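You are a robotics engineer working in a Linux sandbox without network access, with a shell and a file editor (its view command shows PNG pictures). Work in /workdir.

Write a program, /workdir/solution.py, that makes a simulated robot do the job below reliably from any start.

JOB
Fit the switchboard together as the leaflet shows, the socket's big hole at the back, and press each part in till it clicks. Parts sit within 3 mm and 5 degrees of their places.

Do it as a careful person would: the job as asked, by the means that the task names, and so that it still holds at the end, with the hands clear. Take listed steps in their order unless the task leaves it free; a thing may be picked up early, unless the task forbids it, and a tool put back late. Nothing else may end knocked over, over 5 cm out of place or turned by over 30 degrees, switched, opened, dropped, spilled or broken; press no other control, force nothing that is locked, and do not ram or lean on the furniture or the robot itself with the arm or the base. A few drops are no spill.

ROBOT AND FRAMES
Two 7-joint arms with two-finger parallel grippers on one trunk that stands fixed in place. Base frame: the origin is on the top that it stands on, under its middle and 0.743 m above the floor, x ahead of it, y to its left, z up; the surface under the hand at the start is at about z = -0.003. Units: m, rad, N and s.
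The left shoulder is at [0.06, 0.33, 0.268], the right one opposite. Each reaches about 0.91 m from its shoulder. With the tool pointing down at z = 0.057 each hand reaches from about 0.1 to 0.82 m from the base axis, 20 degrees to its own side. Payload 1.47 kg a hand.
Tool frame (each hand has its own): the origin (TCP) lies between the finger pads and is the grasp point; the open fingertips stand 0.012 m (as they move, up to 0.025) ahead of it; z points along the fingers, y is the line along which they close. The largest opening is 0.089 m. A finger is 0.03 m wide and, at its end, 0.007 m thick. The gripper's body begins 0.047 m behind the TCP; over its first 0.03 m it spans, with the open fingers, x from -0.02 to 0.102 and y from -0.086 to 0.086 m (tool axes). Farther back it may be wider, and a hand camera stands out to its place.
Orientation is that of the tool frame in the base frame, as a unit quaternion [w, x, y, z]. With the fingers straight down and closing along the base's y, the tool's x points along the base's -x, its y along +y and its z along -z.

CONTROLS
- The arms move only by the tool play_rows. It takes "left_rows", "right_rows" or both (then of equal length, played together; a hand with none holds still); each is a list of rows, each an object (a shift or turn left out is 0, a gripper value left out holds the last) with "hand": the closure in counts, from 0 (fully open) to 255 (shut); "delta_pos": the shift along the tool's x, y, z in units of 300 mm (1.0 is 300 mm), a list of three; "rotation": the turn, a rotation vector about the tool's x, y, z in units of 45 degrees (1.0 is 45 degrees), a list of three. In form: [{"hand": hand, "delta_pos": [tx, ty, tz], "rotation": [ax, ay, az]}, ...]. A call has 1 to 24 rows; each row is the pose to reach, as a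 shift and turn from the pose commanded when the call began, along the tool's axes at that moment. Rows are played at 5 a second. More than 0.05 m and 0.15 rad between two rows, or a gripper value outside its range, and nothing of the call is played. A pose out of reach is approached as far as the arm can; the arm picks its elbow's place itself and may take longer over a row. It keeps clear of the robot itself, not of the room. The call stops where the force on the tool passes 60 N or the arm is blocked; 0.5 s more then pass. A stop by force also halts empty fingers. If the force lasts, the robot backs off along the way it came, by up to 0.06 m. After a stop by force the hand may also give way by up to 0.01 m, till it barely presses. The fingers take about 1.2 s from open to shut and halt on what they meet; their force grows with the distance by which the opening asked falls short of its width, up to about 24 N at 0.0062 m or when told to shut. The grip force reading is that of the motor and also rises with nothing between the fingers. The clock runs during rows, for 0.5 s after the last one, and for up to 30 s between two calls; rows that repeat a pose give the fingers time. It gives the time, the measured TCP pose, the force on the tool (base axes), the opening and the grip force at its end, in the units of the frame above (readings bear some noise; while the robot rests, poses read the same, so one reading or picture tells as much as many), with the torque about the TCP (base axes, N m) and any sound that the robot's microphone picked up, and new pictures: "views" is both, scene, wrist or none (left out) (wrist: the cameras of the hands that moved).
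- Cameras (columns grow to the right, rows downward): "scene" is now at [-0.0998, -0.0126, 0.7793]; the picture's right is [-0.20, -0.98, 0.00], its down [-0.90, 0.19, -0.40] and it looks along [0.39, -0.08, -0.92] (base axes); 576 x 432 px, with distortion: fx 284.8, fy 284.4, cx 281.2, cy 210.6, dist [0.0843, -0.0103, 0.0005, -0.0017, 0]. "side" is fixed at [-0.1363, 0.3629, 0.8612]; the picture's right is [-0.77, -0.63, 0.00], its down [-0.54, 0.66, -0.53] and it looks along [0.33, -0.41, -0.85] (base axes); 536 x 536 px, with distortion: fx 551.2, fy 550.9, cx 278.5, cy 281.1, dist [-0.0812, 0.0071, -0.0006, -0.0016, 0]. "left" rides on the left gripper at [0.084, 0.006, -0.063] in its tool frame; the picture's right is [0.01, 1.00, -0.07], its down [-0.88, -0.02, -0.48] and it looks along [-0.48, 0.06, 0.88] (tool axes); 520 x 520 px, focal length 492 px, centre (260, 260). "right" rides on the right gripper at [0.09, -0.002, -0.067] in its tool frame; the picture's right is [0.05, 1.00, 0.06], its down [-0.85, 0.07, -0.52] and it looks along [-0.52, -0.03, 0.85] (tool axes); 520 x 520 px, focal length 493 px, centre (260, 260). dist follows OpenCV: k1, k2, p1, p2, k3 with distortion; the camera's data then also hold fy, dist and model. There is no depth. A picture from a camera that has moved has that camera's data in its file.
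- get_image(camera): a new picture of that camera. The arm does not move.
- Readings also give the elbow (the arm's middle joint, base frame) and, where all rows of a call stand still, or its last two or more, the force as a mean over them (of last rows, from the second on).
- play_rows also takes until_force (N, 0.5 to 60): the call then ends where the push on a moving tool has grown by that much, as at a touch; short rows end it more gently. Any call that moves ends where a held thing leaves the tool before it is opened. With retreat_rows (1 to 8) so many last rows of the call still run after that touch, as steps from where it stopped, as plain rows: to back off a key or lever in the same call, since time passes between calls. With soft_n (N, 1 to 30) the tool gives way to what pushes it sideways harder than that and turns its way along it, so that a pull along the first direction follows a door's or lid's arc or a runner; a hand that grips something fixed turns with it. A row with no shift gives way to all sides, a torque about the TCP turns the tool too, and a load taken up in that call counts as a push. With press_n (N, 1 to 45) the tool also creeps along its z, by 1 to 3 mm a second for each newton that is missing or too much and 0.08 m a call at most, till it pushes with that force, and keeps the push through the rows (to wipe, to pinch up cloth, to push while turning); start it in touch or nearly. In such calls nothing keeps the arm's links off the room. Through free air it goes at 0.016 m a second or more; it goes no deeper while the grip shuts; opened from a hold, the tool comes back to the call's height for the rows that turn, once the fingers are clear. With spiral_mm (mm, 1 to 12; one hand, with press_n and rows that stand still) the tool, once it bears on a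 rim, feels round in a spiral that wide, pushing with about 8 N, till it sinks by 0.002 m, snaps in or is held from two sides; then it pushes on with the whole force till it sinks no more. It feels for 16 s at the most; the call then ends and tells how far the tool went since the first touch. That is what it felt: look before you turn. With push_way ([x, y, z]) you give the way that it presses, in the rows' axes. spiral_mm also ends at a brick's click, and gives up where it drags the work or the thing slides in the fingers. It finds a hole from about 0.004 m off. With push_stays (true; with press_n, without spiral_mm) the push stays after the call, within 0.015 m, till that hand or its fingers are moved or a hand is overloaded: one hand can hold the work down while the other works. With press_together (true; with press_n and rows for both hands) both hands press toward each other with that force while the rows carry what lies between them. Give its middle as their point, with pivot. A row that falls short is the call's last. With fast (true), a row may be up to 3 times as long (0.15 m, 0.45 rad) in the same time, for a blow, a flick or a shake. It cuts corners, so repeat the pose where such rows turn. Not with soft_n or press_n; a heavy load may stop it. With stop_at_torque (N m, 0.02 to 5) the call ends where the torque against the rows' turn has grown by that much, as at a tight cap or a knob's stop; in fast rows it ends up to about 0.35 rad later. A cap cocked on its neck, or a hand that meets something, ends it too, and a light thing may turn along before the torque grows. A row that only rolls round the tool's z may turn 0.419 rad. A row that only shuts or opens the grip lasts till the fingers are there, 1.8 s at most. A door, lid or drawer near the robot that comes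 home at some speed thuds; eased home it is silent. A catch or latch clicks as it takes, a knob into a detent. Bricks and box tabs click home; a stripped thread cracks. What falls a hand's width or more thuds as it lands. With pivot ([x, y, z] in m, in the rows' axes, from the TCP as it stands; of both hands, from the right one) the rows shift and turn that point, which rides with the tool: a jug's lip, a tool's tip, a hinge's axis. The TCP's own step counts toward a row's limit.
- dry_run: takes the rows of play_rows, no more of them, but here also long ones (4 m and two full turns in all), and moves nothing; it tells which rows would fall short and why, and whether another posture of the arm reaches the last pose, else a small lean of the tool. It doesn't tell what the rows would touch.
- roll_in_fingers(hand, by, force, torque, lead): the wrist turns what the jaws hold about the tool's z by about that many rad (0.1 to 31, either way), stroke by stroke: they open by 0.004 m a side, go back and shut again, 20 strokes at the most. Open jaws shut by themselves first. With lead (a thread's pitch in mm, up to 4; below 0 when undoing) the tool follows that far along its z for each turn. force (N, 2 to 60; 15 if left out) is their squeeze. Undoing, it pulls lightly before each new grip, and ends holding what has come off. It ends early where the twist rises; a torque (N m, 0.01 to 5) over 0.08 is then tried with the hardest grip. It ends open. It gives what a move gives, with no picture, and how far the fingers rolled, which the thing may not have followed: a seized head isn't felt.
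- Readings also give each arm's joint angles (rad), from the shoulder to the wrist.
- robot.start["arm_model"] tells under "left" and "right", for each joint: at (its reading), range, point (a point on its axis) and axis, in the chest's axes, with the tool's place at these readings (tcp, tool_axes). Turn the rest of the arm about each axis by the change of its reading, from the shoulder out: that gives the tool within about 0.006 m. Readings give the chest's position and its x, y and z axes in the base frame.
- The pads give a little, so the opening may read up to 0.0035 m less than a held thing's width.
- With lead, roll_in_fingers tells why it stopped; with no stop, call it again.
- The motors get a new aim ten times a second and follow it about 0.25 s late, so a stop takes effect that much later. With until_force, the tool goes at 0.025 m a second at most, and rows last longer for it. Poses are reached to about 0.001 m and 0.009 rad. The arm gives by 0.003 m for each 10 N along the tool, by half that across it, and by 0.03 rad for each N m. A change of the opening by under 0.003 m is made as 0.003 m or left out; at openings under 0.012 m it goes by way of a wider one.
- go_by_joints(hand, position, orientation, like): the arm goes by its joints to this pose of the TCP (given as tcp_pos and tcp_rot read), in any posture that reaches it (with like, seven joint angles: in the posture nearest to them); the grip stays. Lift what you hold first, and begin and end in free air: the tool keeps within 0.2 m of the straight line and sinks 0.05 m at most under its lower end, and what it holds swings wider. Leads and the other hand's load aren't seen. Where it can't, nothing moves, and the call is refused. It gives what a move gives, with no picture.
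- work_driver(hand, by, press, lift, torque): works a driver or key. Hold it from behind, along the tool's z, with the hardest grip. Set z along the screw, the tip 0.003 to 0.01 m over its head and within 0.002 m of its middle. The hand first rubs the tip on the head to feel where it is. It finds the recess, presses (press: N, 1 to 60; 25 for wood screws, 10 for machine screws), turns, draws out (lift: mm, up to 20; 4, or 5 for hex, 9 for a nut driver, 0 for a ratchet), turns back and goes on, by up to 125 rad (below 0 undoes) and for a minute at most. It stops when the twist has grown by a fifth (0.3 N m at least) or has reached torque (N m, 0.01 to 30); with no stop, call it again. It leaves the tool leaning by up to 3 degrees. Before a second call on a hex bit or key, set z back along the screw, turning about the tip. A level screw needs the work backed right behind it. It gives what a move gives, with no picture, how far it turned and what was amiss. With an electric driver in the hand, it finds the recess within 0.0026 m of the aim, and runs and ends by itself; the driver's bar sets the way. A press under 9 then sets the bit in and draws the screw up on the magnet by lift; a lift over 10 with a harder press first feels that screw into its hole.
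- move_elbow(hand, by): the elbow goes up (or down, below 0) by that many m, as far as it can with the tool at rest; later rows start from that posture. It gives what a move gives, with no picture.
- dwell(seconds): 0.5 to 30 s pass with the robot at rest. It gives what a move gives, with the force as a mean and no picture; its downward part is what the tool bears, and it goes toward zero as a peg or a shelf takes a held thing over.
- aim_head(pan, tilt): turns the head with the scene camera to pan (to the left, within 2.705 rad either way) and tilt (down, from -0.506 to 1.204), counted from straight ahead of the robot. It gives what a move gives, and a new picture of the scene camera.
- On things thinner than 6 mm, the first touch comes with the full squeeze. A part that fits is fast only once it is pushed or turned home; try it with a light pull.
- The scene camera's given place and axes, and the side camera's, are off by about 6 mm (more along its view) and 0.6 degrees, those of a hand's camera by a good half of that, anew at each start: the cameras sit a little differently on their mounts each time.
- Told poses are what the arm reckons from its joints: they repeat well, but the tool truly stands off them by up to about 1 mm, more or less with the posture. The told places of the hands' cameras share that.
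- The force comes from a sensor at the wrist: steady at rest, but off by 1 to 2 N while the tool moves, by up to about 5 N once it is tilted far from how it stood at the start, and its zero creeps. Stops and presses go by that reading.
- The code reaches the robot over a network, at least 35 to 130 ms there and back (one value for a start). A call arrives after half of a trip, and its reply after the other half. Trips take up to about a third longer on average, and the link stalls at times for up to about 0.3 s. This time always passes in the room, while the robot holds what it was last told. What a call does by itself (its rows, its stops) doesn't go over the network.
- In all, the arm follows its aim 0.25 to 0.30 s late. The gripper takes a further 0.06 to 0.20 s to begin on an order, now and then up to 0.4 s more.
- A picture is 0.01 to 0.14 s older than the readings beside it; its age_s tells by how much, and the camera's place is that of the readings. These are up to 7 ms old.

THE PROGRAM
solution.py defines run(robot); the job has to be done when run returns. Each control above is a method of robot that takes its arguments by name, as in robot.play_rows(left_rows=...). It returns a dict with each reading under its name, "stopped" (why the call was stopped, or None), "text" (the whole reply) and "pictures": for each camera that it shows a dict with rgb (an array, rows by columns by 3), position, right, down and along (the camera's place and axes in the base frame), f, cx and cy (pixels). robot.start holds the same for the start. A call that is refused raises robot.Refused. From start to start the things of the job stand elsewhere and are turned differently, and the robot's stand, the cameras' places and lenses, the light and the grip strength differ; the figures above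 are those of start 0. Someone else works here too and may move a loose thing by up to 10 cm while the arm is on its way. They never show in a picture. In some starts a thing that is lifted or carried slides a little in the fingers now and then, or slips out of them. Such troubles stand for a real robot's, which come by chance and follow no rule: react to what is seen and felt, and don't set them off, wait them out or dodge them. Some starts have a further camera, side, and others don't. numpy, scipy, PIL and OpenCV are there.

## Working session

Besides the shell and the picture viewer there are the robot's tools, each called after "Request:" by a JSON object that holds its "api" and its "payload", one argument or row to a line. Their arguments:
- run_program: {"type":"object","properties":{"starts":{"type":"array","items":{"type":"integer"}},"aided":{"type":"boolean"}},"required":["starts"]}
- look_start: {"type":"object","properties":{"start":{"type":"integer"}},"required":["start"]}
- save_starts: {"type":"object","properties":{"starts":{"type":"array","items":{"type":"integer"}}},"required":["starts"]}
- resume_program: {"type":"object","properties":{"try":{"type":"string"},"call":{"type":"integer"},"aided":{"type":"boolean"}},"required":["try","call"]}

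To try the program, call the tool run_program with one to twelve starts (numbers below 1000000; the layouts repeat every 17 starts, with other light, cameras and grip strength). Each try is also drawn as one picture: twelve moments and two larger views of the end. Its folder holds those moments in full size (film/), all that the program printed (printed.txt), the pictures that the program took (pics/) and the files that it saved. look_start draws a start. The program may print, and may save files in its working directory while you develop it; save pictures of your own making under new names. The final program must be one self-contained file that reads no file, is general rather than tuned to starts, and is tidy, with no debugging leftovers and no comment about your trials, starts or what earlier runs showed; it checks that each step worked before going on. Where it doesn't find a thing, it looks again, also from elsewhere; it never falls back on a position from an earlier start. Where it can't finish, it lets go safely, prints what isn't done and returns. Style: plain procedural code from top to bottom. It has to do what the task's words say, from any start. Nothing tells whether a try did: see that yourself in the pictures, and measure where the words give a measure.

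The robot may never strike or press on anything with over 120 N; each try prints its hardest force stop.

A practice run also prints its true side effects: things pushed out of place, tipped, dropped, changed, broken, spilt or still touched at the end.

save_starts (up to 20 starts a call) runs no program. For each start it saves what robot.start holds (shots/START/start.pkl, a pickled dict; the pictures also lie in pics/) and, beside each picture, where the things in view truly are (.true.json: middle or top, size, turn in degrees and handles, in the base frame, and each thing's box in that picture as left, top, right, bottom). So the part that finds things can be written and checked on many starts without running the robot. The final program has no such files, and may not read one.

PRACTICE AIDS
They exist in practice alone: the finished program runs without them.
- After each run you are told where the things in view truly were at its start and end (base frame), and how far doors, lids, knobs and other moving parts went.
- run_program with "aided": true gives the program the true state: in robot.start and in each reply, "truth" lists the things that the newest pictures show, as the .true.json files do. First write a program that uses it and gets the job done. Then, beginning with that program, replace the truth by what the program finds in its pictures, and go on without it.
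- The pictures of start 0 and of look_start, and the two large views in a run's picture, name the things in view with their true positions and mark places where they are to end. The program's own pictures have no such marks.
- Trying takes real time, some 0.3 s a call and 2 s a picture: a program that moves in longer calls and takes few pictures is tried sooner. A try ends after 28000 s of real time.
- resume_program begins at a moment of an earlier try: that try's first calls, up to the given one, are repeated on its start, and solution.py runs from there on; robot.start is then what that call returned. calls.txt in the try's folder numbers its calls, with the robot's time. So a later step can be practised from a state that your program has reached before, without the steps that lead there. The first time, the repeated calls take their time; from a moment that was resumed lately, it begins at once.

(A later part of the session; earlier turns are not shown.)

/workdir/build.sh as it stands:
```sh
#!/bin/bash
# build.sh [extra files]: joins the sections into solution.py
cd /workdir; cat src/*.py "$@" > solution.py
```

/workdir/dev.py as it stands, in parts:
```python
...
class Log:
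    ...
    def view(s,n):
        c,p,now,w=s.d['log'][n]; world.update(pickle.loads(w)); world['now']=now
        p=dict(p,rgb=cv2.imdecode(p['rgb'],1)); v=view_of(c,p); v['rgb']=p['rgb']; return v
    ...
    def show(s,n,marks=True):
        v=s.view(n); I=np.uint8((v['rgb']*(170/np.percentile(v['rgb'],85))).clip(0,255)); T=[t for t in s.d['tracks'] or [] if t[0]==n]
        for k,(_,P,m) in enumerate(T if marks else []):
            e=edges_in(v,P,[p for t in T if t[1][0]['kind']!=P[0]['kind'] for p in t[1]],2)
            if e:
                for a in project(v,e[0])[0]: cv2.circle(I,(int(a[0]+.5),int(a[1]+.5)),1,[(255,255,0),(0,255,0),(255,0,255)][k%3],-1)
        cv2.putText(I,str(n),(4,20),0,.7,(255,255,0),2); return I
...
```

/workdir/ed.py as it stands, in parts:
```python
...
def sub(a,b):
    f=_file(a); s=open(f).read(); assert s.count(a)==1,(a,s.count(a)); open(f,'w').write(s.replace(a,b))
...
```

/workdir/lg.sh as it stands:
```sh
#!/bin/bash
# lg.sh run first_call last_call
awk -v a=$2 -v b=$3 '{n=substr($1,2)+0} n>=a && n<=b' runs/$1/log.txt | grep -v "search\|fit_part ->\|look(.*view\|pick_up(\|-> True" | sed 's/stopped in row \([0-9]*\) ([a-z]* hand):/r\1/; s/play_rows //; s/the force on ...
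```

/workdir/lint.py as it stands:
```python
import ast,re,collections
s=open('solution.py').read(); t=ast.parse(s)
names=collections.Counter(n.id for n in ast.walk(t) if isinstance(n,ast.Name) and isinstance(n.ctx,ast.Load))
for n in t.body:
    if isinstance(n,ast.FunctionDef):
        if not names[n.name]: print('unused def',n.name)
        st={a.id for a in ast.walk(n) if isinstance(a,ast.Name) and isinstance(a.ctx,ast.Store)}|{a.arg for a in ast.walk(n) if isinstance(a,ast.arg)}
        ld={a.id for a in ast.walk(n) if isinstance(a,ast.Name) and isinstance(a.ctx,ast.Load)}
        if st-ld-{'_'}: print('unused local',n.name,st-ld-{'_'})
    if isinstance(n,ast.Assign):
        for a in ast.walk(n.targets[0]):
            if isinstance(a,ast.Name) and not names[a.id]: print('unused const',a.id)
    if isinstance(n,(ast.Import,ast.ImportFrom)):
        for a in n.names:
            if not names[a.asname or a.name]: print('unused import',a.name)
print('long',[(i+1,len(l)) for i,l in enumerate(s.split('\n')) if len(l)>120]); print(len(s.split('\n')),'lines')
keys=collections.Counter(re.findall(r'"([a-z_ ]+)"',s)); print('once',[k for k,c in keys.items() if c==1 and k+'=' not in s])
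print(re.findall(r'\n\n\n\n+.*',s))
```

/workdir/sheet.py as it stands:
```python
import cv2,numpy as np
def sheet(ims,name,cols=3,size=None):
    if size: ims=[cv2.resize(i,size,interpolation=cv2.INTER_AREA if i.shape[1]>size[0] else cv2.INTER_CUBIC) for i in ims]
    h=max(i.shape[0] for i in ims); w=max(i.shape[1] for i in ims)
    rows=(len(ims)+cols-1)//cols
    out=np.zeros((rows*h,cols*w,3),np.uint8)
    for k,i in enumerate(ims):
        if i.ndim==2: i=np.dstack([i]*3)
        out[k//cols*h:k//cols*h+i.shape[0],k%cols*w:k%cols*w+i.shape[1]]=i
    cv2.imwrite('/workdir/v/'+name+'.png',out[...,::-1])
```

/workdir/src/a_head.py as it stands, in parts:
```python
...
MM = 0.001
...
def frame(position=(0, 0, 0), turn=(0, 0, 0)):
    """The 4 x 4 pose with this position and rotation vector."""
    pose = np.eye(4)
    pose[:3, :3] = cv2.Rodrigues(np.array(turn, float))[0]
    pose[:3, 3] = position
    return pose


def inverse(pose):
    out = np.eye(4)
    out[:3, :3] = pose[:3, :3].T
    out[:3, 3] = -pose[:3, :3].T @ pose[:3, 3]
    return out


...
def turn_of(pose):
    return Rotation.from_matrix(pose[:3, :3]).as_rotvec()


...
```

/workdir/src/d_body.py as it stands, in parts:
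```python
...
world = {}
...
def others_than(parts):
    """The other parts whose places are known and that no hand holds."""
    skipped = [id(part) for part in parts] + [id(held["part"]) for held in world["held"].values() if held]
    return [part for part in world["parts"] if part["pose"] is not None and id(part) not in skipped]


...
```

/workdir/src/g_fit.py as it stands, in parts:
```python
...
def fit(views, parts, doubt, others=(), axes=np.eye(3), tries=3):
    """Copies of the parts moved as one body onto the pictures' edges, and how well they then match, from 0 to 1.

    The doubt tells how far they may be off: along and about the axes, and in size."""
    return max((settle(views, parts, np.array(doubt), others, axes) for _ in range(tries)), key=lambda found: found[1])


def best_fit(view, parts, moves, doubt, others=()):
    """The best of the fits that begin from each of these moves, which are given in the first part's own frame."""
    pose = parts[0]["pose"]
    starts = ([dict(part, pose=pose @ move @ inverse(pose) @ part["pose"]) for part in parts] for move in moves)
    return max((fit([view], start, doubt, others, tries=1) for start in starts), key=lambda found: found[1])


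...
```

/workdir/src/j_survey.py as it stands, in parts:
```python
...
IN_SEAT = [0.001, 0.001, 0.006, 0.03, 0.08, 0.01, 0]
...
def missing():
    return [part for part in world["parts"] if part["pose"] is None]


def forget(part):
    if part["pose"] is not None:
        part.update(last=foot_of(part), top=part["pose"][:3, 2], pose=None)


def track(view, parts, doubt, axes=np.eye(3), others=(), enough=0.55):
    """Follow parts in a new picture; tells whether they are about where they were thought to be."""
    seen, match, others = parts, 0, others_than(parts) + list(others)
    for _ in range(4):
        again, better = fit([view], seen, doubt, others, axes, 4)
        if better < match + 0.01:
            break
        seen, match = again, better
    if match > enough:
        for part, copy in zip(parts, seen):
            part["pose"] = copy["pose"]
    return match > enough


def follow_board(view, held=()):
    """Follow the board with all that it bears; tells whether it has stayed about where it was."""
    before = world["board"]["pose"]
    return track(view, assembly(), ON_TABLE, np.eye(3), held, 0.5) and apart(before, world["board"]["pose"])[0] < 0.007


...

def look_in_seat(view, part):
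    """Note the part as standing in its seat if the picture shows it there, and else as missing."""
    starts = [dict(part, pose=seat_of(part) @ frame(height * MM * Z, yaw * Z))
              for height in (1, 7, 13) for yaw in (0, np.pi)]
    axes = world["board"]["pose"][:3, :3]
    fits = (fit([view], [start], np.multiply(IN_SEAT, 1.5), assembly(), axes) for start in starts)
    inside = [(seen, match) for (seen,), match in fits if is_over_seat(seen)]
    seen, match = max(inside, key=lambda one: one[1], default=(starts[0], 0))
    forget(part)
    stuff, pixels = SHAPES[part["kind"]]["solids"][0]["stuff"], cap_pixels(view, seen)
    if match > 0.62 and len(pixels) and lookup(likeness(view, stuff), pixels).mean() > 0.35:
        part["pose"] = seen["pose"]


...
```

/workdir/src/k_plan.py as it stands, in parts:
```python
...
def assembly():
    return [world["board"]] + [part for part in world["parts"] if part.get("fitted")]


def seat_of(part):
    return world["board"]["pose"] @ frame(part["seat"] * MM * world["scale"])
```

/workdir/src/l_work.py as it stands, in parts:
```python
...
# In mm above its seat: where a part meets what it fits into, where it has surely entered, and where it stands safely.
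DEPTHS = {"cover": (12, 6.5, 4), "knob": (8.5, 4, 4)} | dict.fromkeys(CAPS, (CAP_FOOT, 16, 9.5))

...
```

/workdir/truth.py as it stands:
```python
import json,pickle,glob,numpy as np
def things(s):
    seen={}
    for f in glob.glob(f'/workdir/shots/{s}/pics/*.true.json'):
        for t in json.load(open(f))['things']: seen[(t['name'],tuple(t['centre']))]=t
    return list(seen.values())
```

```bash
cd /workdir && cat dev.py && cat dbg.py | cut -c1-260 && sed -n '/^def best_fit/,/^def detect/p' src/h_find.py
```

```text
import pickle,json,glob,time,sys
exec(''.join(open(f).read() for f in sorted(glob.glob('/workdir/src/*.py'))))
from sheet import sheet
from truth import things
np.set_printoptions(precision=4,suppress=True,linewidth=170)
def loadpic(f):
    d=json.load(open(f[:-4]+'.json')); d['rgb']=cv2.imread(f)[...,::-1].copy(); return d
exec(open('/workdir/exp_truth.py').read())
class Fake: pass
def load_run(run):
    s=int(run.split('start')[1]); r=Fake(); r.start=pickle.load(open(f'/workdir/shots/{s}/start.pkl','rb')); begin(r)
    V=[]
    for l in pickle.load(open(f'/workdir/runs/{run}/log.pkl','rb')):
        world['now']=l[2]; v=view_of(l[0],l[1]); v['rgb']=l[1]['rgb']; v['log_']=l; V.append(v)
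    return s,V
RUNS=['007_start%d'%k for k in (1,2,3,4,5,6,7,8,9,10,12,16)]+['006_start13']
def crop(v,parts,text='',size=200,others=(),pad=12):
    e=edges_in(v,parts,list(others),2); uv=project(v,e[0] if e else corners_of(parts[0]))[0]; w=np.ptp(uv,axis=0).max()+2*pad; lo=(uv.min(0)+uv.max(0))/2-w/2; z=size/w
    I=cv2.warpAffine(np.uint8((v['shades']*170).clip(0,255)),np.array([[z,0,-lo[0]*z],[0,z,-lo[1]*z]]),(size,size),flags=cv2.INTER_CUBIC)
    for a in (uv-lo)*z: I[int(a[1]+.5),int(a[0]+.5)]=(255,255,0)
    cv2.putText(I,text,(2,12),0,.42,(0,255,0),1); return I
class Log:
    def __init__(s,run):
        run=glob.glob(f'/workdir/runs/*{run}')[-1]; s.d=pickle.load(open(run+'/log.pkl','rb'))
        r=Fake(); r.start=pickle.load(open('/workdir/shots/0/start.pkl','rb')); begin(r)
    def view(s,n):
        c,p,now,w=s.d['log'][n]; world.update(pickle.loads(w)); world['now']=now
        p=dict(p,rgb=cv2.imdecode(p['rgb'],1)); v=view_of(c,p); v['rgb']=p['rgb']; return v
    def room(s):
        world['heights']=s.d['heights']; map_room([])
    def show(s,n,marks=True):
        v=s.view(n); I=np.uint8((v['rgb']*(170/np.percentile(v['rgb'],85))).clip(0,255)); T=[t for t in s.d['tracks'] or [] if t[0]==n]
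        for k,(_,P,m) in enumerate(T if marks else []):
            e=edges_in(v,P,[p for t in T if t[1][0]['kind']!=P[0]['kind'] for p in t[1]],2)
            if e:
                for a in project(v,e[0])[0]: cv2.circle(I,(int(a[0]+.5),int(a[1]+.5)),1,[(255,255,0),(0,255,0),(255,0,255)][k%3],-1)
        cv2.putText(I,str(n),(4,20),0,.7,(255,255,0),2); return I
def why(part,top=5):
    out=[]
    for pose in alike(part['kind'],part['pose']):
        for g in grips_for(part['kind']):
            if lean_cost(part,pose,g,False)==np.inf: continue
            T=pose@g['tool']; h=g['hand']; gap=g['opening']; rows=[]
            for P in working_poses(T):
                bulk,fing=(placed(P[None],b) for b in hand_balls(h,gap)); whole=np.concatenate([bulk,fing],1); Q=postures_for(h,P)
                rows.append([box_gaps(bulk,part_boxes([part]))[0]-.004,box_gaps(fing,part_boxes([part]))[0],box_gaps(whole,STAND_BOXES)[0]-.005,ball_gaps(whole,MAST_BALLS)[0]-.005,room_gaps(whole)[0]-.005,arm_clearance(h,Q,gap,PARKED).max() if len(Q) else -1])
            rows=np.array(rows); out.append((rows.min(),h,round(g['width']*1000),round(np.degrees(np.arctan2(T[2,0],-T[2,2]))),round(np.degrees(heading(T[:,0]))),(rows*1000).round().clip(-99,99).astype(int).tolist()))
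    for o in sorted(out,key=lambda o:-o[0])[:top]: print('   ',*o[1:])


# ======== debugging wrappers (development only)
import pickle, time, traceback, os
np.set_printoptions(precision=4, suppress=True, linewidth=200)
DBG = dict(n=0, depth=0, pics=0, log=[], f=None, calls=0)
def L(*a):
    if DBG['f'] is None: DBG['f'] = open('log.txt', 'w')
    print('[%d %.0f]' % (DBG['calls'], world['now'].get('time', 0)) + '  ' * DBG['depth'], *a, file=DBG['f'], flush=True)
def _short(x):
    if isinstance(x, dict):
        if 'kind' in x: return x['kind']
        if 'grip' in x and 'seats' in x:
            ln = lambda T: round(np.degrees(np.arctan2((T @ x['grip']['tool'])[2, 0], -(T @ x['grip']['tool'])[2, 2])))
            return 'move(%s n%d w%.0f lean %d/%d to %s)' % (x['grip']['hand'], 2 - x['seats'], x['grip']['width'] * 1000, ln(x['from']), ln(x['to']), x['to'][:2, 3].round(3))
        if 'camera' in x: return 'view%d' % x.get('n', -1)
        return '{}'
    if isinstance(x, np.ndarray): return str(x[:3, 3].round(4)) if x.shape == (4, 4) else str(x.round(3)) if x.size < 8 else 'arr'
    if isinstance(x, (list, tuple)): return '[%d]' % len(x)
    if isinstance(x, float): return '%.4f' % x
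    return str(x)
def _wrap(name, enter=True, only_false=False):
    f = globals().get(name)
    if f is None: return
    def g(*a, **k):
        text = name + '(' + ', '.join(map(_short, a[:4])) + ')'
        if enter: L(text); DBG['depth'] += 1
        try: r = f(*a, **k)
        finally: DBG['depth'] -= enter
        if not only_false or r is None or (not isinstance(r, np.ndarray) and not r): L((name if enter else text), '->', _short(r))
        return r
    globals()[name] = g
_call = call
def call(control, **a):
    DBG['calls'] += 1
    try: r = _call(control, **a)
    except world['robot'].Refused as e:
        L('REFUSED', control, str(e)[:200]); raise
    h = a.get('hand') or ('left' if 'left_rows' in a else 'right')
    if r.get('stopped') or r.get('heard') or 'press_n' in a:
        L('!', control, {k: v for k, v in a.items() if k in ('press_n', 'until_force', 'spiral_mm')}, (r.get('stopped') or '')[:150 if 'spiral_mm' in a else 50], r.get('heard', ''), r[h + '_tcp_pos'], r[h + '_ft_force'], r[h + '_finger_gap'], (r['stopped'] or 
    if 'out of reach' in r.get('text', ''): L('SHORT', r['text'][r['text'].index('out of reach'):][48:130].split('\n')[0])
    if r.get('truth'): DBG['truth'] = r['truth']
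    return r
_view_of = view_of
def view_of(c, p):
    v = _view_of(c, p); v['n'] = len(DBG['log'])
    q = dict(p, rgb=cv2.imencode('.png', p['rgb'])[1])
    DBG['log'].append((c, q, {k: x for k, x in world['now'].items() if k not in ('pictures', 'text')},
                       pickle.dumps({k: world.get(k) for k in ('table', 'scale', 'parts', 'board', 'fix', 'held', 'walls', 'leaflet', 'mount', 'size doubt')})))
    return v
_fit = fit
def fit(*a, **k):
    DBG['fit'] = r = _fit(*a, **k); return r
_track = track
def track(view, parts, doubt, *a, **k):
    before = parts[0]['pose'].copy()
    r = _track(view, parts, doubt, *a, **k); seen, m = DBG['fit']
    axes = a[0] if a else np.eye(3)
    L('track v%d' % view['n'], parts[0]['kind'], len(parts), 'm%.2f' % m, 'mm', ((seen[0]['pose'][:3, 3] - before[:3, 3]) @ axes * 1000).round(1), 'deg', np.degrees(turn_of(seen[0]['pose'] @ inverse(before)) @ axes).round(1), '' if r else 'FAIL')
    DBG.setdefault('tracks', []).append((view['n'], [dict(kind=p['kind'], pose=p['pose']) for p in seen], m))
    return r
_calibrate = calibrate
def calibrate(views):
    r = _calibrate(views); L('calibrate', len(views), ''.join('+' if a else '-' for a in r), 'table %.4f scale %.4f' % (world['table'], world['scale']), *[(world['fix'][h][:3, 3] * 1000).round(1) for h in HANDS]); return r
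_adopt = adopt
def adopt(w, s):
    _adopt(w, s); L('adopt', *['%s:%s' % (p['kind'][:3], None if p['pose'] is None else '%s/%.2f/%d' % (foot_of(p)[:2].round(3), max((m for m, q in s if q['pose'] is p['pose']), default=0), np.degrees(np.arccos(p['pose'][2, 2].clip(-1, 1))))) for p in w])
_fit_askew = fit_askew
def fit_askew(views, kind, place):
    m, pose = _fit_askew(views, kind, place); L('stray_cloud', len(views), '%.2f' % m, pose[:3, 3].round(3), 'tilt %d' % np.degrees(np.arccos(pose[2, 2].clip(-1, 1))))
    DBG.setdefault('clouds', []).append((len(DBG['log']), place, pose)); return m, pose
_bear_down = bear_down
def bear_down(hand, pose, force):
    c = world['clicks']; h = _bear_down(hand, pose, force); B = world['board']['pose'][:3, :3]; r = world['now']
    L('bear %.0f' % force, ((tool_pose(hand) - pose)[:3, 3] @ B * 1000).round(1), 'F', (np.array(r[hand + '_ft_force']) @ B).round(0), 'gap %.1f' % (gap_now(hand) * 1000), '*' * (world['clicks'] - c), ' '.join((r['stopped'] or '').split()[6:17]))
    return h
_survey = survey
def survey():
    r = _survey()
    if r: call('aim_head', pan=float(heading(foot_of(world['board']) + 0.1 * X)), tilt=1.1)
    return r
for _n in ('survey', 'search', 'true_up', 'fit_part', 'pick_up', 'set_down', 'insert', 'press_home', 'drag', 'find_board', 'look_in_seat', 'fish_out', 'find_askew'): _wrap(_n)
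for _n in ('look', 'next_move', 'lower', 'height_in_seat', 'push_in', 'feel_in'): _wrap(_n, False)
for _n in ('travel', 'withdraw', 'carry_over', 'is_right_way_round', 'follow_board', 'work_at'): _wrap(_n, False, True)
_run = run
def run(robot):
    t = time.time()
    try: _run(robot)
    except Exception: L(traceback.format_exc()); print("CRASH", traceback.format_exc()[-100:])
    L('real %.0f cpu %.0f' % (time.time() - t, time.process_time()))
    pickle.dump(dict(log=DBG['log'], tracks=DBG.get('tracks'), clouds=DBG.get('clouds'), heights=world['heights']), open('log.pkl', 'wb'))
```

```bash
cd /workdir && export OMP_NUM_THREADS=1 && grep -n "BAY_BY_BAY" src/*.py && cat > t50.py <<'E'
from dev import *
l=Log('033_start85')
for n in (47,48,49,50,63,64):
    v=l.view(n); part=[p for p in world['parts'] if p['kind']=='cover'][0]
    part['fitted']=False; part['pose']=None
    follow_board(v); follow_board(v)
    out=[]
    for dx in (-12,-6,0,6,12):
        part['pose']=seat_of(part)@frame([dx*MM,0,0]); seen=[part]; m=0
        for _ in range(3): seen,m=fit([v],seen,IN_SEAT,others_than([part]),world['board']['pose'][:3,:3],4)
        d=inverse(seat_of(part))@seen[0]['pose']
        out.append('%d: m%.2f %s %s'%(dx,m,(d[:3,3]*1000).round(0),np.degrees(turn_of(d)).round(0)))
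    print(n,*out,sep='\n   ')
E
python t50.py
```

```text
src/c_shapes.py:71:BAY_BY_BAY = [frame(k * PITCH * MM * X) for k in range(-2, 3)]
src/g_fit.py:142:    moves, others = BAY_BY_BAY if part["kind"] == "board" else [np.eye(4)], others_than([part])
src/j_survey.py:178:    slides, doubt = BAY_BY_BAY * 3, np.multiply(ON_TABLE, 2)
47
   -12: m0.81 [-13.   0.   5.] [-1. -4.  0.]
   -6: m0.90 [-8.  0.  5.] [-0. -4.  0.]
   0: m0.76 [2. 0. 6.] [-1. -4. -0.]
   6: m0.67 [6. 0. 6.] [-1. -4. -0.]
   12: m0.66 [12.  0.  7.] [-1. -4. -0.]
48
   -12: m0.90 [-9.  0.  6.] [ 0. -4.  0.]
   -6: m0.89 [-9.  0.  6.] [ 0. -4.  0.]
   0: m0.73 [2. 0. 7.] [-0. -4.  0.]
   6: m0.68 [6. 0. 7.] [-0. -4.  0.]
   12: m0.66 [12.  0.  8.] [-0. -4.  0.]
49
   -12: m0.82 [-12.   0.   5.] [-1. -4.  0.]
   -6: m0.91 [-8.  0.  5.] [-0. -4.  0.]
   0: m0.78 [2. 0. 6.] [-0. -4.  0.]
   6: m0.68 [6. 0. 6.] [-1. -3.  0.]
   12: m0.66 [12.  0.  7.] [-1. -4.  0.]
50
   -12: m0.83 [-13.  -0.   5.] [ 0. -4.  1.]
   -6: m0.91 [-9. -0.  5.] [ 0. -4.  1.]
   0: m0.77 [ 2. -0.  6.] [ 0. -4.  1.]
   6: m0.69 [ 6. -0.  6.] [ 0. -4.  1.]
   12: m0.67 [13.  0.  7.] [-0. -4.  1.]
63
   -12: m0.80 [-12.  -0.   1.] [ 0.  0. -0.]
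   -6: m0.82 [-6. -0.  1.] [ 0.  0. -0.]
   0: m0.88 [ 1. -0.  1.] [ 0.  0. -0.]
   6: m0.75 [ 6. -0.  1.] [ 0.  0. -0.]
   12: m0.75 [11. -0.  1.] [ 0.  0. -0.]
64
   -12: m0.81 [-12.   0.  -0.] [ 1.  0. -0.]
   -6: m0.82 [-6.  0. -0.] [ 1.  0. -0.]
   0: m0.91 [ 0.  0. -0.] [ 0.  0. -0.]
   6: m0.78 [ 6.  0. -0.] [ 1.  0. -0.]
   12: m0.74 [12.  0. -0.] [ 1.  0. -0.]
```

```bash
cd /workdir && for f in runs/02[4-9]_start*/log.txt runs/03*_start*/log.txt; do grep -B1 -A1 spiral_mm $f | grep "lower(\|feel_in" | awk -v f=$f '{printf "%s %s %s | ", ($3 ~ /lower/ ? substr(f,6,12) " " $1 : $(NF-2)), "", $NF; if ($3 ~ /feel/) print ""}'; done; ./lg.sh 033_start85 276 283 400; grep -n "spiral" runs/033_start85/calls.txt | cut -c1-700
```

```text
024_start45/ [316  0.0092 | cover)  0.0023 | 
024_start46/ [377  0.0066 | knob)  0.0016 | 
024_start47/ [339  0.0050 | knob)  -0.0006 | 
027_start48/ [294  0.0086 | cover)  0.0005 | 
027_start49/ [293  0.0088 | cover)  -0.0020 | 
029_start43/ [327  0.0100 | cover)  0.0009 | 
030_start57/ [333  0.0099 | cover)  -0.0003 | 
030_start58/ [321  0.0105 | cover)  0.0012 | 
030_start63/ [313  0.0099 | cover)  -0.0010 | 
031_start53/ [296  0.0094 | cover)  0.0008 | 
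031_start62/ [382  0.0095 | cover)  0.0011 | 
031_start65/ [305  0.0087 | cover)  -0.0001 | 
031_start66/ [271  0.0079 | cover)  -0.0007 | 
031_start67/ [326  0.0085 | cover)  -0.0016 | 
031_start67/ [350  0.0060 | knob)  -0.0000 | 
031_start72/ [302  0.0101 | cover)  0.0010 | 
032_start75/ [681  0.0104 | cover)  0.0011 | 
032_start76/ [556  0.0101 | cover)  -0.0002 | 
032_start77/ [319  0.0092 | cover)  -0.0001 | 
032_start79/ [393  0.0095 | cover)  -0.0004 | 
032_start82/ [300  0.0088 | cover)  0.0008 | 
032_start83/ [288  0.0090 | cover)  0.0010 | 
033_start85/ [280  0.0102 | cover)  0.0048 | 
033_start86/ [300  0.0093 | cover)  0.0089 | 
033_start87/ [330  0.0092 | cover)  -0.0013 | 
033_start87/ [354  0.0055 | knob)  0.0004 | 
033_start88/ [322  0.0097 | cover)  0.0007 | 
033_start88/ [362  0.0061 | knob)  0.0009 | 
033_start89/ [290  0.0099 | cover)  -0.0006 | 
033_start90/ [317  0.0079 | cover)  -0.0004 | 
033_start93/ [571  0.0097 | cover)  -0.0004 | 
033_start95/ [352  0.0069 | knob)  0.0019 | 
033_start96/ [316  0.0097 | cover)  0.0006 | 
[278 548] track v46 cover 1 m0.96 mm [ 0.3 0. -0.3] deg [-0.1 -0.1 -0.1] 
[278 548] track v46 board 6 m0.81 mm [-0.1 -0.6 0.3] deg [0. 0. 0.] 
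[280 554] ! {'uf': 5} r12 F [0.1837, -0.0959, 0.0636] [-0.3, 0.1, 1.2] 0.0588 
[280 554] lower(right, [ 0.1832 -0.0959 0.0534]) -> 0.0102
[281 572] ! {'press_n': 9, 'spiral_mm': 3} [0.1816, -0.0983, 0.0582] [2.2, -0.1, 10.7] 0.0588 
[281 572] feel_in(right, [ 0.1832 -0.0959 0.0534], cover) -> 0.0048
[283 576] press_home(cover, 5)
```

```bash
cd /workdir && ./lg.sh 033_start86 294 314 170; ./lg.sh 033_start87 160 201 130 | grep -v "track.*board"; cat src/e_motion.py
```

```text
[295 590] insert(right, [ 0.3042 -0.2101 0.027 ])
[298 592] track v50 cover 1 m0.90 mm [-0.6 -0.3 0.5] deg [0.2 0.2 0.1] 
[298 592] track v50 board 6 m0.81 mm [ 0.3 0.4 -0.3] deg [ 0. 0. -0.2] 
[300 599] ! {'uf': 5} r13 the held thing lef snap [0.3047, -0.2089, 0.0601] [-0.2, 0.2, 0.4] 0.0448 
[300 599] lower(right, [ 0.3041 -0.2091 0.0508]) -> 0.0093
[301 616] ! {'press_n': 9, 'spiral_mm': 3} [0.3049, -0.2087, 0.0597] [-0.6, -0.7, 7.9] 0.0451 
[301 616] feel_in(right, [ 0.3041 -0.2091 0.0508], cover) -> 0.0089
[304 618] insert -> False
[306 622] find_board()
[310 626] track v52 board 6 m0.90 mm [-0. -0. 0.1] deg [0. 0. 0.] 
[310 626] find_board -> view52
[310 626] look_in_seat(view52, cover)
[310 626] look_in_seat -> None
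[310 626] press_home(cover, 5)
[314 635] track v53 board 6 m0.87 mm [ 0. -0.3 -0.2] deg [0. 0. 0.] 
[314 635] track v53 cover 1 m0.90 mm [ 0.1 -0.1 0.6] deg [-1.6 0.4 -0.1] 
[314 635] height_in_seat(view53, cover) -> 0
[314 635] fit_part(knob)
[162 349] track v28 switch 1 m0.86 mm [-0.3 -0.3 -0.1] deg [ 1.6 -0.7 -0.2] 
[162 349] height_in_seat(view28, switch) -> 0.0073
[165 356] ! {'uf': 5} r9 F [0.2437, -0.2489, 0.0704] [0.0, 0.5, -0.2] 0.0165 
[165 356] lower(left, [ 0.2435 -0.2486 0.0596], 5, 0.0020) -> 0.0108
[166 360] bear 16 [1. 0.2 6.2] F [-0. 0. 13.] gap 16.5 
[167 362] bear 26 [1.3 0.2 4.9] F [ 3. -0. 25.] gap 16.8 
[168 364] ! {} r8 F snap [0.2435, -0.2469, 0.063] [0.3, 1.7, 2.4] 0.0193 
[168 364] bear 35 [ 1.6 -0.4 0.4] F [ 2. -1. 2.] gap 19.3 * Fl passed its limit at 60 N
[169 366] bear -0 [-1.3 0.4 1.1] F [ 0. -0. -0.] gap 16.0 
[173 370] track v29 switch 1 m0.94 mm [ 0.1 -0.3 0.1] deg [0. 0.5 0.2] 
[173 370] height_in_seat(view29, switch) -> 0.0001
[173 370] fit_part(pilot light)
[177 377] adopt pil:[0.261 0.132]/0.78/82
[177 377] next_move(pilot light, [ 0.2393 -0.232 0.0057]) -> move(right n1 w40 lean -28/55 to [ 0.239 -0.232])
[184 392] track v31 pilot light 1 m0.91 mm [ 0. 0.7 -0.1] deg [ 0. -0. -0.4] 
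[186 397] lower(right, [0.2725 0.1467 0.0261]) -> 0.0000
[188 400] insert(right, [ 0.2393 -0.232 0.0057])
[192 406] track v32 pilot light 1 m0.84 mm [-0.9 0.4 4.3] deg [0.3 4.3 0.2] 
[192 406] insert -> False
[192 406] set_down(right, [ 0.23 -0.08 -0.0065], [ 0.23 -0.08 -0.0065], [ 0.23 -0.08 0.0022])
[196 412] track v33 pilot light 1 m0.79 mm [ 0.5 -0.1 0.1] deg [-0.1 0.3 -0.1] 
[198 416] lower(right, [ 0.2207 -0.0626 0.0351], 4) -> 0.0005
[200 420] find_board()
# ---------------------------------------------------------------- moving

def holds(hand):
    held = world["held"][hand]
    return bool(held) and abs(gap_now(hand) - held["grip"]["width"]) < 0.006


def call(control, **arguments):
    """Use one of the robot's controls, and keep up with its readings, the clicks and what the hands carry."""
    reply = getattr(world["robot"], control)(**arguments)
    carrying = [hand for hand in HANDS if holds(hand)]
    world["now"].update(reply)
    world["clicks"] += any(sound in str(reply.get("heard")) for sound in ("snap", "click"))
    for hand in carrying:
        world["held"][hand]["part"]["pose"] = tool_pose(hand) @ world["held"][hand]["in_hand"]
    return reply


def tightness(clearance):
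    return np.where(clearance < 0, np.inf, (1 - clearance / 0.025).clip(0, None) ** 2)


def strain(postures):
    """Least for an elbow that stands high, with all joints well inside their ranges."""
    spare = np.minimum(postures - JOINT_LOW, JOINT_HIGH - postures)
    upper = link_frames(postures)[2]
    return (3 * upper[:, 2, 1] ** 2 + (postures ** 2) @ [0.02, 0.15, 0.15, 0, 0.12, 0, 0.01]
            + ((1 - spare / 0.3).clip(0, None) ** 2).sum(1))


def is_barred(hand, pose):
    """Whether the robot has declined to go to a pose like this one."""
    return any(one == hand and np.less(apart(pose, other), (0.012, 0.15)).all() for one, other in world["barred"])


def reach(hand, poses, gap, touching=()):
    """The cost of passing through these nearby poses, and the best posture for the first; inf if there is none."""
    cost = tightness(hand_clearance(hand, np.array(poses), gap, touching).min())
    if cost == np.inf or any(is_barred(hand, pose) for pose in poses):
        return np.inf, None
    first = postures_for(hand, poses[0])
    order = np.argsort(strain(first))
    first = first[np.r_[order[:20:2], order[20:120:10]]]
    costs, postures = np.full(len(first), cost), first
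    for pose in poses:
        options = postures_for(hand, pose)
        if not len(options):
            return np.inf, None
        steps = np.abs(postures[:, None] - options).max(2)
        postures = options[steps.argmin(1)]
        costs += np.where(steps.min(1) < 0.6, 0, np.inf)
        costs += (strain(postures) + tightness(arm_clearance(hand, postures, gap, PARKED))) / len(poses)
    return costs.min(), first[costs.argmin()]


def travel_clearance(hand, postures):
    poses, gap, held = tool_poses(hand, postures), gap_now(hand), world["held"][hand]
    lowest = hand_balls(hand, gap)[1]
    if held:
        points = carry(held["in_hand"], SHAPES[held["part"]["kind"]]["points"][::8] * world["scale"])
        lowest = np.vstack([lowest, np.c_[points, np.full(len(points), 2 * MM)]])
    lowest = placed(poses, lowest)
    return np.min([hand_clearance(hand, poses, gap), arm_clearance(hand, postures, gap, posture_now(OTHER[hand])),
                   lowest[..., 2].min(1) - world["table"] - 0.035, room_gaps(lowest), ball_gaps(lowest, MAST_BALLS),
                   box_gaps(lowest, part_boxes() + STAND_BOXES)], axis=0)


def leg_is_clear(hand, start, end):
    """Whether the straight way in joint space is free; near its ends it may be as tight as they are."""
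    length = np.abs(end - start).max()
    along = np.linspace(0, 1, int(length / 0.04) + 2)
    clearance = travel_clearance(hand, start + along[:, None] * (end - start))
    needed = np.minimum(clearance[0] + 0.02 * length * along, clearance[-1] + 0.02 * length * (1 - along))
    return (clearance >= np.minimum(needed - 0.003, 0.012)).all()


def waypoints(hand, ends, scatter):
    """Free postures that a way between two postures might pass through."""
    stops = []
    for end in ends:
        for rise in (0.06, 0.13, 0.2, 0.3):
            options = postures_for(hand, shifted(tool_poses(hand, end)[0], rise * Z))
            stops += sorted(options, key=lambda option: np.abs(option - end).sum())[:1]
    for share in (0, 0.5, 1):
        middle = ends[0] + share * (ends[1] - ends[0])
        bearing = heading(link_frames(middle)[4][0, :3, 3] - SHOULDER)
        for lean, bend in ((-0.2, 2.55), (-0.35, 2.45), (-0.45, 2.1), (-0.4, 1.7)):
            stops.append([bearing, lean, 0, bend, 0, np.pi - lean - bend, middle[6]])
    stops = np.array(stops)
    extra = stops[world["random"].integers(len(stops), size=scatter)] + world["random"].normal(0, 0.3, (scatter, 7))
    stops = np.vstack([stops, extra]).clip(JOINT_LOW + 0.1, JOINT_HIGH - 0.1)
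    return stops[travel_clearance(hand, stops) > 0.008]


def find_way(hand, goal, scatter):
    """The shortest chain of free legs from the present posture to the goal, or None."""
    ends = np.array([posture_now(hand), goal])
    nodes = np.vstack([ends, waypoints(hand, ends, scatter)])
    places = tool_poses(hand, nodes)[:, :3, 3]
    lengths = (0.2 + np.abs(nodes[:, None] - nodes).max(2) + 4 * np.linalg.norm(places[:, None] - places, axis=2))
    checked = set()
    for _ in range(150):
        before = dijkstra(lengths, indices=1, return_predecessors=True)[1]
        if before[0] < 0:
            return None
        chain = [0]
        while chain[-1] != 1:
            chain.append(before[chain[-1]])
        for a, b in zip(chain, chain[1:]):
            if (a, b) not in checked and not leg_is_clear(hand, nodes[a], nodes[b]):
                lengths[a, b] = lengths[b, a] = 0
                break
            checked.add((a, b))
        else:
            return nodes[chain]
    return None


def go_leg(hand, start, end):
    """Go straight in joint space, in halves where the tool would swing wide or the move is refused."""
    poses = tool_poses(hand, np.linspace(start, end, 15))
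    path, middle = poses[:, :3, 3], (start + end) / 2
    strays = np.linalg.norm(path - np.linspace(path[0], path[-1], 15), axis=1).max() > 0.15
    if not strays and path[:, 2].min() > path[[0, -1], 2].min() - 0.03:
        try:
            reply = call("go_by_joints", hand=hand, position=path[-1].tolist(), like=end.tolist(),
                         orientation=np.roll(Rotation.from_matrix(poses[-1, :3, :3]).as_quat(), 1).tolist())
            world["aim"][hand] = poses[-1]
            return not reply["stopped"] and np.abs(posture_now(hand) - end).max() < 0.35
        except world["robot"].Refused:
            if np.abs(end - start).max() < 0.4:
                return False
    return go_leg(hand, start, middle) and go_leg(hand, middle, end)


def travel(hand, goal):
    """Bring the arm into a posture by a free way; tells whether the tool got there."""
    for scatter in (0, 25, 60):
        way = find_way(hand, goal, scatter)
        if way is not None:
            all(go_leg(hand, a, b) for a, b in zip(way, way[1:]))
            distance, angle = apart(tool_pose(hand), tool_poses(hand, goal)[0])
            if distance < 0.005 and angle < 0.03:
                return True
    return False


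def park(hand):
    """Stand the arm upright over its foot, out of the other one's way."""
    return np.abs(posture_now(hand) - PARKED).max() < 0.5 or travel(hand, PARKED)


def slide(hand, pose, step=0.02, still=0, **options):
    """Move the tool along a straight line."""
    distance, angle = apart(world["aim"][hand], tool_pose(hand))
    start = world["aim"][hand] if push_now(hand) > 10 or (distance < 0.002 and angle < 0.02) else tool_pose(hand)
    distance, angle = apart(start, pose)
    count = min(int(max(distance / step, angle / 0.1)) + 1, 24 - still)
    change = inverse(start) @ pose
    rows = [{"delta_pos": (share * change[:3, 3] / 0.3).tolist(),
             "rotation": (share * turn_of(change) / (np.pi / 4)).tolist()}
            for share in np.minimum(np.arange(1, count + still + 1) / count, 1)]
    reply = call("play_rows", **{hand + "_rows": rows}, **options)
    world["aim"][hand] = tool_pose(hand) if reply["stopped"] else pose
    if "out of reach" in reply["text"] and apart(tool_pose(hand), pose)[0] > 0.004:
        world["barred"].append((hand, pose))
    return reply


def set_gap(hand, gap):
    closure = int(np.clip(round(255 * (1 - gap / FULL_GAP)), 0, 255))
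    return call("play_rows", **{hand + "_rows": [{"hand": closure}] * 2})


def work_at(hand, posture, gap):
    """Bring the arm into a posture with the other one out of its way, and an empty hand to this opening."""
    change = 0 if world["held"][hand] else gap - gap_now(hand)
    if change < -0.002:
        set_gap(hand, gap)
    arrived = park(OTHER[hand]) and travel(hand, posture)
    if not arrived:
        world["barred"].append((hand, tool_poses(hand, posture)[0]))
    elif change > 0.002:
        set_gap(hand, gap)
    return arrived


def approach(options, gap, touching=()):
    """Go to the first pose of the easiest option (hand, poses) and tell which that is; None if none can be reached."""
    rated = []
    for hand, poses in options:
        cost, posture = reach(hand, poses, gap, touching)
        if cost < np.inf:
            swing = np.abs(posture - posture_now(hand)).max() + np.abs(PARKED - posture_now(OTHER[hand])).max()
            rated.append((cost + 0.2 * swing, posture, (hand, poses)))
    for _, posture, option in sorted(rated, key=lambda one: one[0])[:3]:
        if work_at(option[0], posture, gap):
            return option
    return None


def withdraw(hand, pose):
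    """Move the tool away from the work, going on after a stop."""
    return any(not slide(hand, pose, 0.012)["stopped"] for _ in range(3))


def lower(hand, pose, force=5, step=0.003):
    """Go slowly to a pose, or till that force is met; tells how far above the pose the tool ends."""
    slide(hand, pose, step, until_force=force)
    return tool_pose(hand)[2, 3] - pose[2, 3]


def bear_down(hand, pose, force):
    """Push straight down with that force, keeping over a pose; tells how far above the pose the tool ends.

    Under such a load the arm gives upward and away from its shoulder, so the aim leads the other way."""
    place = tool_pose(hand)[:3, 3]
    out, astray = (place - [carry(MIRROR[hand], SHOULDER), pose[:3, 3]]) * [1, 1, 0]
    give = MM * (0.32 * unit(out) + (0.3 + 1.3 * out @ out) * Z)
    slide(hand, shifted(world["aim"][hand], (push_now(hand) - force) * give - astray), 1.5 * MM, still=2)
    return tool_pose(hand)[2, 3] - pose[2, 3]
```

```bash
cd /workdir && export OMP_NUM_THREADS=1 && cp -r src src_bak5 && cat ed.py && cat > e1.py <<'E'
from ed import *
sub('''        seen, match = again, better
    if match > enough:''','''        seen, match = again, better
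    if parts[0]["kind"] == "cover":  # Its long edges match even where it has slid lengthwise.
        again, better = best_fit(view, seen, [frame(k * 4 * MM * X) for k in range(-4, 5)], doubt, others, axes)
        if better > match + 0.05:
            seen, match = again, better
    if match > enough:''')
sub('''def best_fit(view, parts, moves, doubt, others=()):''','''def best_fit(view, parts, moves, doubt, others=(), axes=np.eye(3)):''')
sub('''fit([view], start, doubt, others, tries=1) for start''','''fit([view], start, doubt, others, axes, 1) for start''')
sub('''"cover": (12, 6.5, 4)''','''"cover": (12, 3.5, 3.5)''')
sub('''            look_in_seat(view, part)
            if in_seat''','''            forget(part)
            if np.linalg.norm((part["last"] - seat_of(part)[:3, 3])[:2]) < 0.06:
                look_in_seat(view, part)
            if in_seat''')
sub('''    """Note the part as standing in its seat if the picture shows it there, and else as missing."""''','''    """Note a missing part as standing in its seat if the picture shows it there."""''')
sub('''default=(starts[0], 0))
    forget(part)
''','''default=(starts[0], 0))
''')
E
python e1.py; ./build.sh; python lint.py
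cat > t51.py <<'E'
from dev import *
import os
for run in sorted(glob.glob('runs/03[23]_start*')):
    l=Log(os.path.basename(run)); out=[]
    for n,P,m in l.d['tracks']:
        if P[0]['kind']!='cover' or m<0.55: continue
        v=l.view(n); part=[p for p in world['parts'] if p['kind']=='cover'][0]; part['pose']=P[0]['pose']
        for k,Q,_ in l.d['tracks']:
            if k==n and Q[0]['kind']=='board':
                for a,b in zip(assembly(),Q): a['pose']=b['pose']
        part['pose']=P[0]['pose']
        t=time.time(); track(v,[part],IN_SEAT,P[0]['pose'][:3,:3]); t=time.time()-t
        out.append('%d:%.1f'%(n,(inverse(P[0]['pose'])@part['pose'])[0,3]*1000))
    print(run,*out,'t%.2f'%t)
E
python t51.py
```

```text
import re,glob
def _file(key):
    F=[f for f in sorted(glob.glob('/workdir/src/*.py')) if key in open(f).read()]; assert len(F)==1,(key,F); return F[0]
def sub(a,b):
    f=_file(a); s=open(f).read(); assert s.count(a)==1,(a,s.count(a)); open(f,'w').write(s.replace(a,b))
def put(name,text):
    "replace the top-level function"
    f=_file('\ndef '+name+'('); s=open(f).read(); a=s.index('\ndef '+name+'(')+1; b=s.index('\n\n\n',a)+3
    open(f,'w').write(s[:a]+(text.strip('\n')+'\n\n\n' if text.strip() else '')+s[b:])
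unused def run
long []
2019 lines
once ['copper', 'steel', 'brown', 'paper', '_tcp_pos', '_tcp_rot', 'down', 'along', '_joint angles', '_finger_gap', '_ft_force', 'nearest', 'heard', 'snap', 'click', 'go_by_joints', 'delta_pos', 'rotation', 'out of reach', 'text', 'cx', 'cy', 'rgb', 'dist', 'constant', 'dwell', 'get_image', 'aim_head']
[]
runs/032_start73 45:-0.0 46:0.0 47:-0.0 48:-0.0 t0.66
runs/032_start74 43:-0.3 44:0.0 45:0.0 46:0.0 t0.64
runs/032_start75 127:-0.1 128:0.0 129:-0.0 130:-0.0 t0.67
runs/032_start76 87:-0.3 90:-0.3 91:0.0 92:2.4 t0.58
runs/032_start77 51:0.0 52:-0.0 53:0.0 t0.65
runs/032_start78 48:0.0 49:0.0 50:0.0 51:-0.0 t0.69
runs/032_start79 61:0.0 62:0.0 63:0.0 t0.68
runs/032_start80 42:-0.4 43:0.0 44:0.0 45:-0.0 t0.65
runs/032_start81 51:-0.0 52:-0.0 53:0.0 54:-0.0 t0.63
runs/032_start82 43:-0.0 44:0.0 45:-0.0 46:-0.0 t0.64
runs/032_start83 47:0.0 48:0.0 49:-0.0 50:-0.0 t0.67
runs/032_start84 47:-0.0 48:-0.0 49:0.0 50:-0.0 t0.66
runs/033_start85 45:0.0 46:0.0 49:9.3 61:-0.0 62:-0.0 63:0.0 64:0.0 t0.64
runs/033_start86 49:0.0 50:-0.0 53:0.0 t0.63
runs/033_start87 49:-0.0 50:0.1 51:0.0 t0.64
runs/033_start88 48:-0.0 49:-0.0 50:4.0 51:-0.0 t0.64
runs/033_start89 48:-0.0 49:-0.0 50:-0.0 t0.62
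runs/033_start90 50:-0.0 51:0.0 52:0.0 t0.61
runs/033_start91 23:0.1 63:0.1 69:0.0 70:-0.0 71:-0.0 72:0.0 t0.65
runs/033_start92 48:-0.3 49:0.0 50:-0.0 51:0.1 t0.58
runs/033_start93 30:0.1 94:-0.1 95:0.0 96:0.0 t0.54
runs/033_start94 44:0.0 45:0.0 46:-0.0 47:-0.0 t0.60
runs/033_start95 46:-0.0 47:-0.0 48:-0.0 49:-0.0 t0.60
runs/033_start96 46:0.1 47:-0.0 48:0.0 49:-0.0 t0.63
```

```bash
cd /workdir && export OMP_NUM_THREADS=1 && grep "v92 " runs/032_start76/log.txt; grep "v50 " runs/033_start88/log.txt; cat > t52.py <<'E'
from dev import *
ims=[]
for run,n in (('032_start76',92),('033_start88',50)):
    l=Log(run); ims.append(l.show(n)); v=l.view(n); part=[p for p in world['parts'] if p['kind']=='cover'][0]
    part['fitted']=False; part['pose']=seat_of(part)
    follow_board(v)
    for dx in (-8,-4,-2,0,2,4,8):
        part['pose']=seat_of(part)@frame([dx*MM,0,0]); seen=[part]; m=0
        for _ in range(3): seen,m=fit([v],seen,IN_SEAT,others_than([part]),world['board']['pose'][:3,:3],4)
        d=inverse(seat_of(part))@seen[0]['pose']
        print(run,'%d: m%.2f %s %s'%(dx,m,(d[:3,3]*1000).round(1),np.degrees(turn_of(d)).round(0)))
sheet(ims,'a',2)
E
python t52.py
```

```text
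[568 1086]     track v92 board 6 m0.89 mm [-1.1 -1.9  0.5] deg [ 0.   0.  -0.3] 
[568 1086]     track v92 cover 1 m0.76 mm [-0.   0.1  0.1] deg [-0.1 -0.1  0.2] 
[329 621]     track v50 board 6 m0.88 mm [-3.3 -3.2  0.2] deg [ 0.  0. -0.] 
[329 621]     track v50 cover 1 m0.72 mm [-0.9  2.3 -5.6] deg [-0.1 -2.7  0.5] 
032_start76 -8: m0.64 [-7.8  0.2  0. ] [-0.  0.  0.]
032_start76 -4: m0.73 [-2.6  0.3  0. ] [-0. -0.  0.]
032_start76 -2: m0.88 [-0.2  0.3  0.1] [-0. -0.  0.]
032_start76 0: m0.88 [-0.2  0.2  0.1] [-0. -0.  0.]
032_start76 2: m0.89 [ 0.7  0.3 -0.1] [-0.  1.  0.]
032_start76 4: m0.77 [ 4.   0.3 -0. ] [-0.  0.  0.]
032_start76 8: m0.76 [ 8.   0.3 -0. ] [0. 0. 0.]
033_start88 -8: m0.78 [-7.9  0.3  1. ] [-0. -0.  0.]
033_start88 -4: m0.79 [-4.5  0.3  0.9] [-0. -0.  0.]
033_start88 -2: m0.95 [-0.5  0.3  0.8] [-0. -0.  0.]
033_start88 0: m0.95 [-0.5  0.3  0.8] [-0. -0.  0.]
033_start88 2: m0.93 [0.2 0.3 0.8] [-0. -0.  0.]
033_start88 4: m0.76 [3.6 0.2 1. ] [-1. -0.  0.]
033_start88 8: m0.70 [8.2 0.2 1. ] [-1. -0.  0.]
```

```bash
cd /workdir && ./build.sh dbg.py && python -c "import solution"
```

```text
(no output)
```

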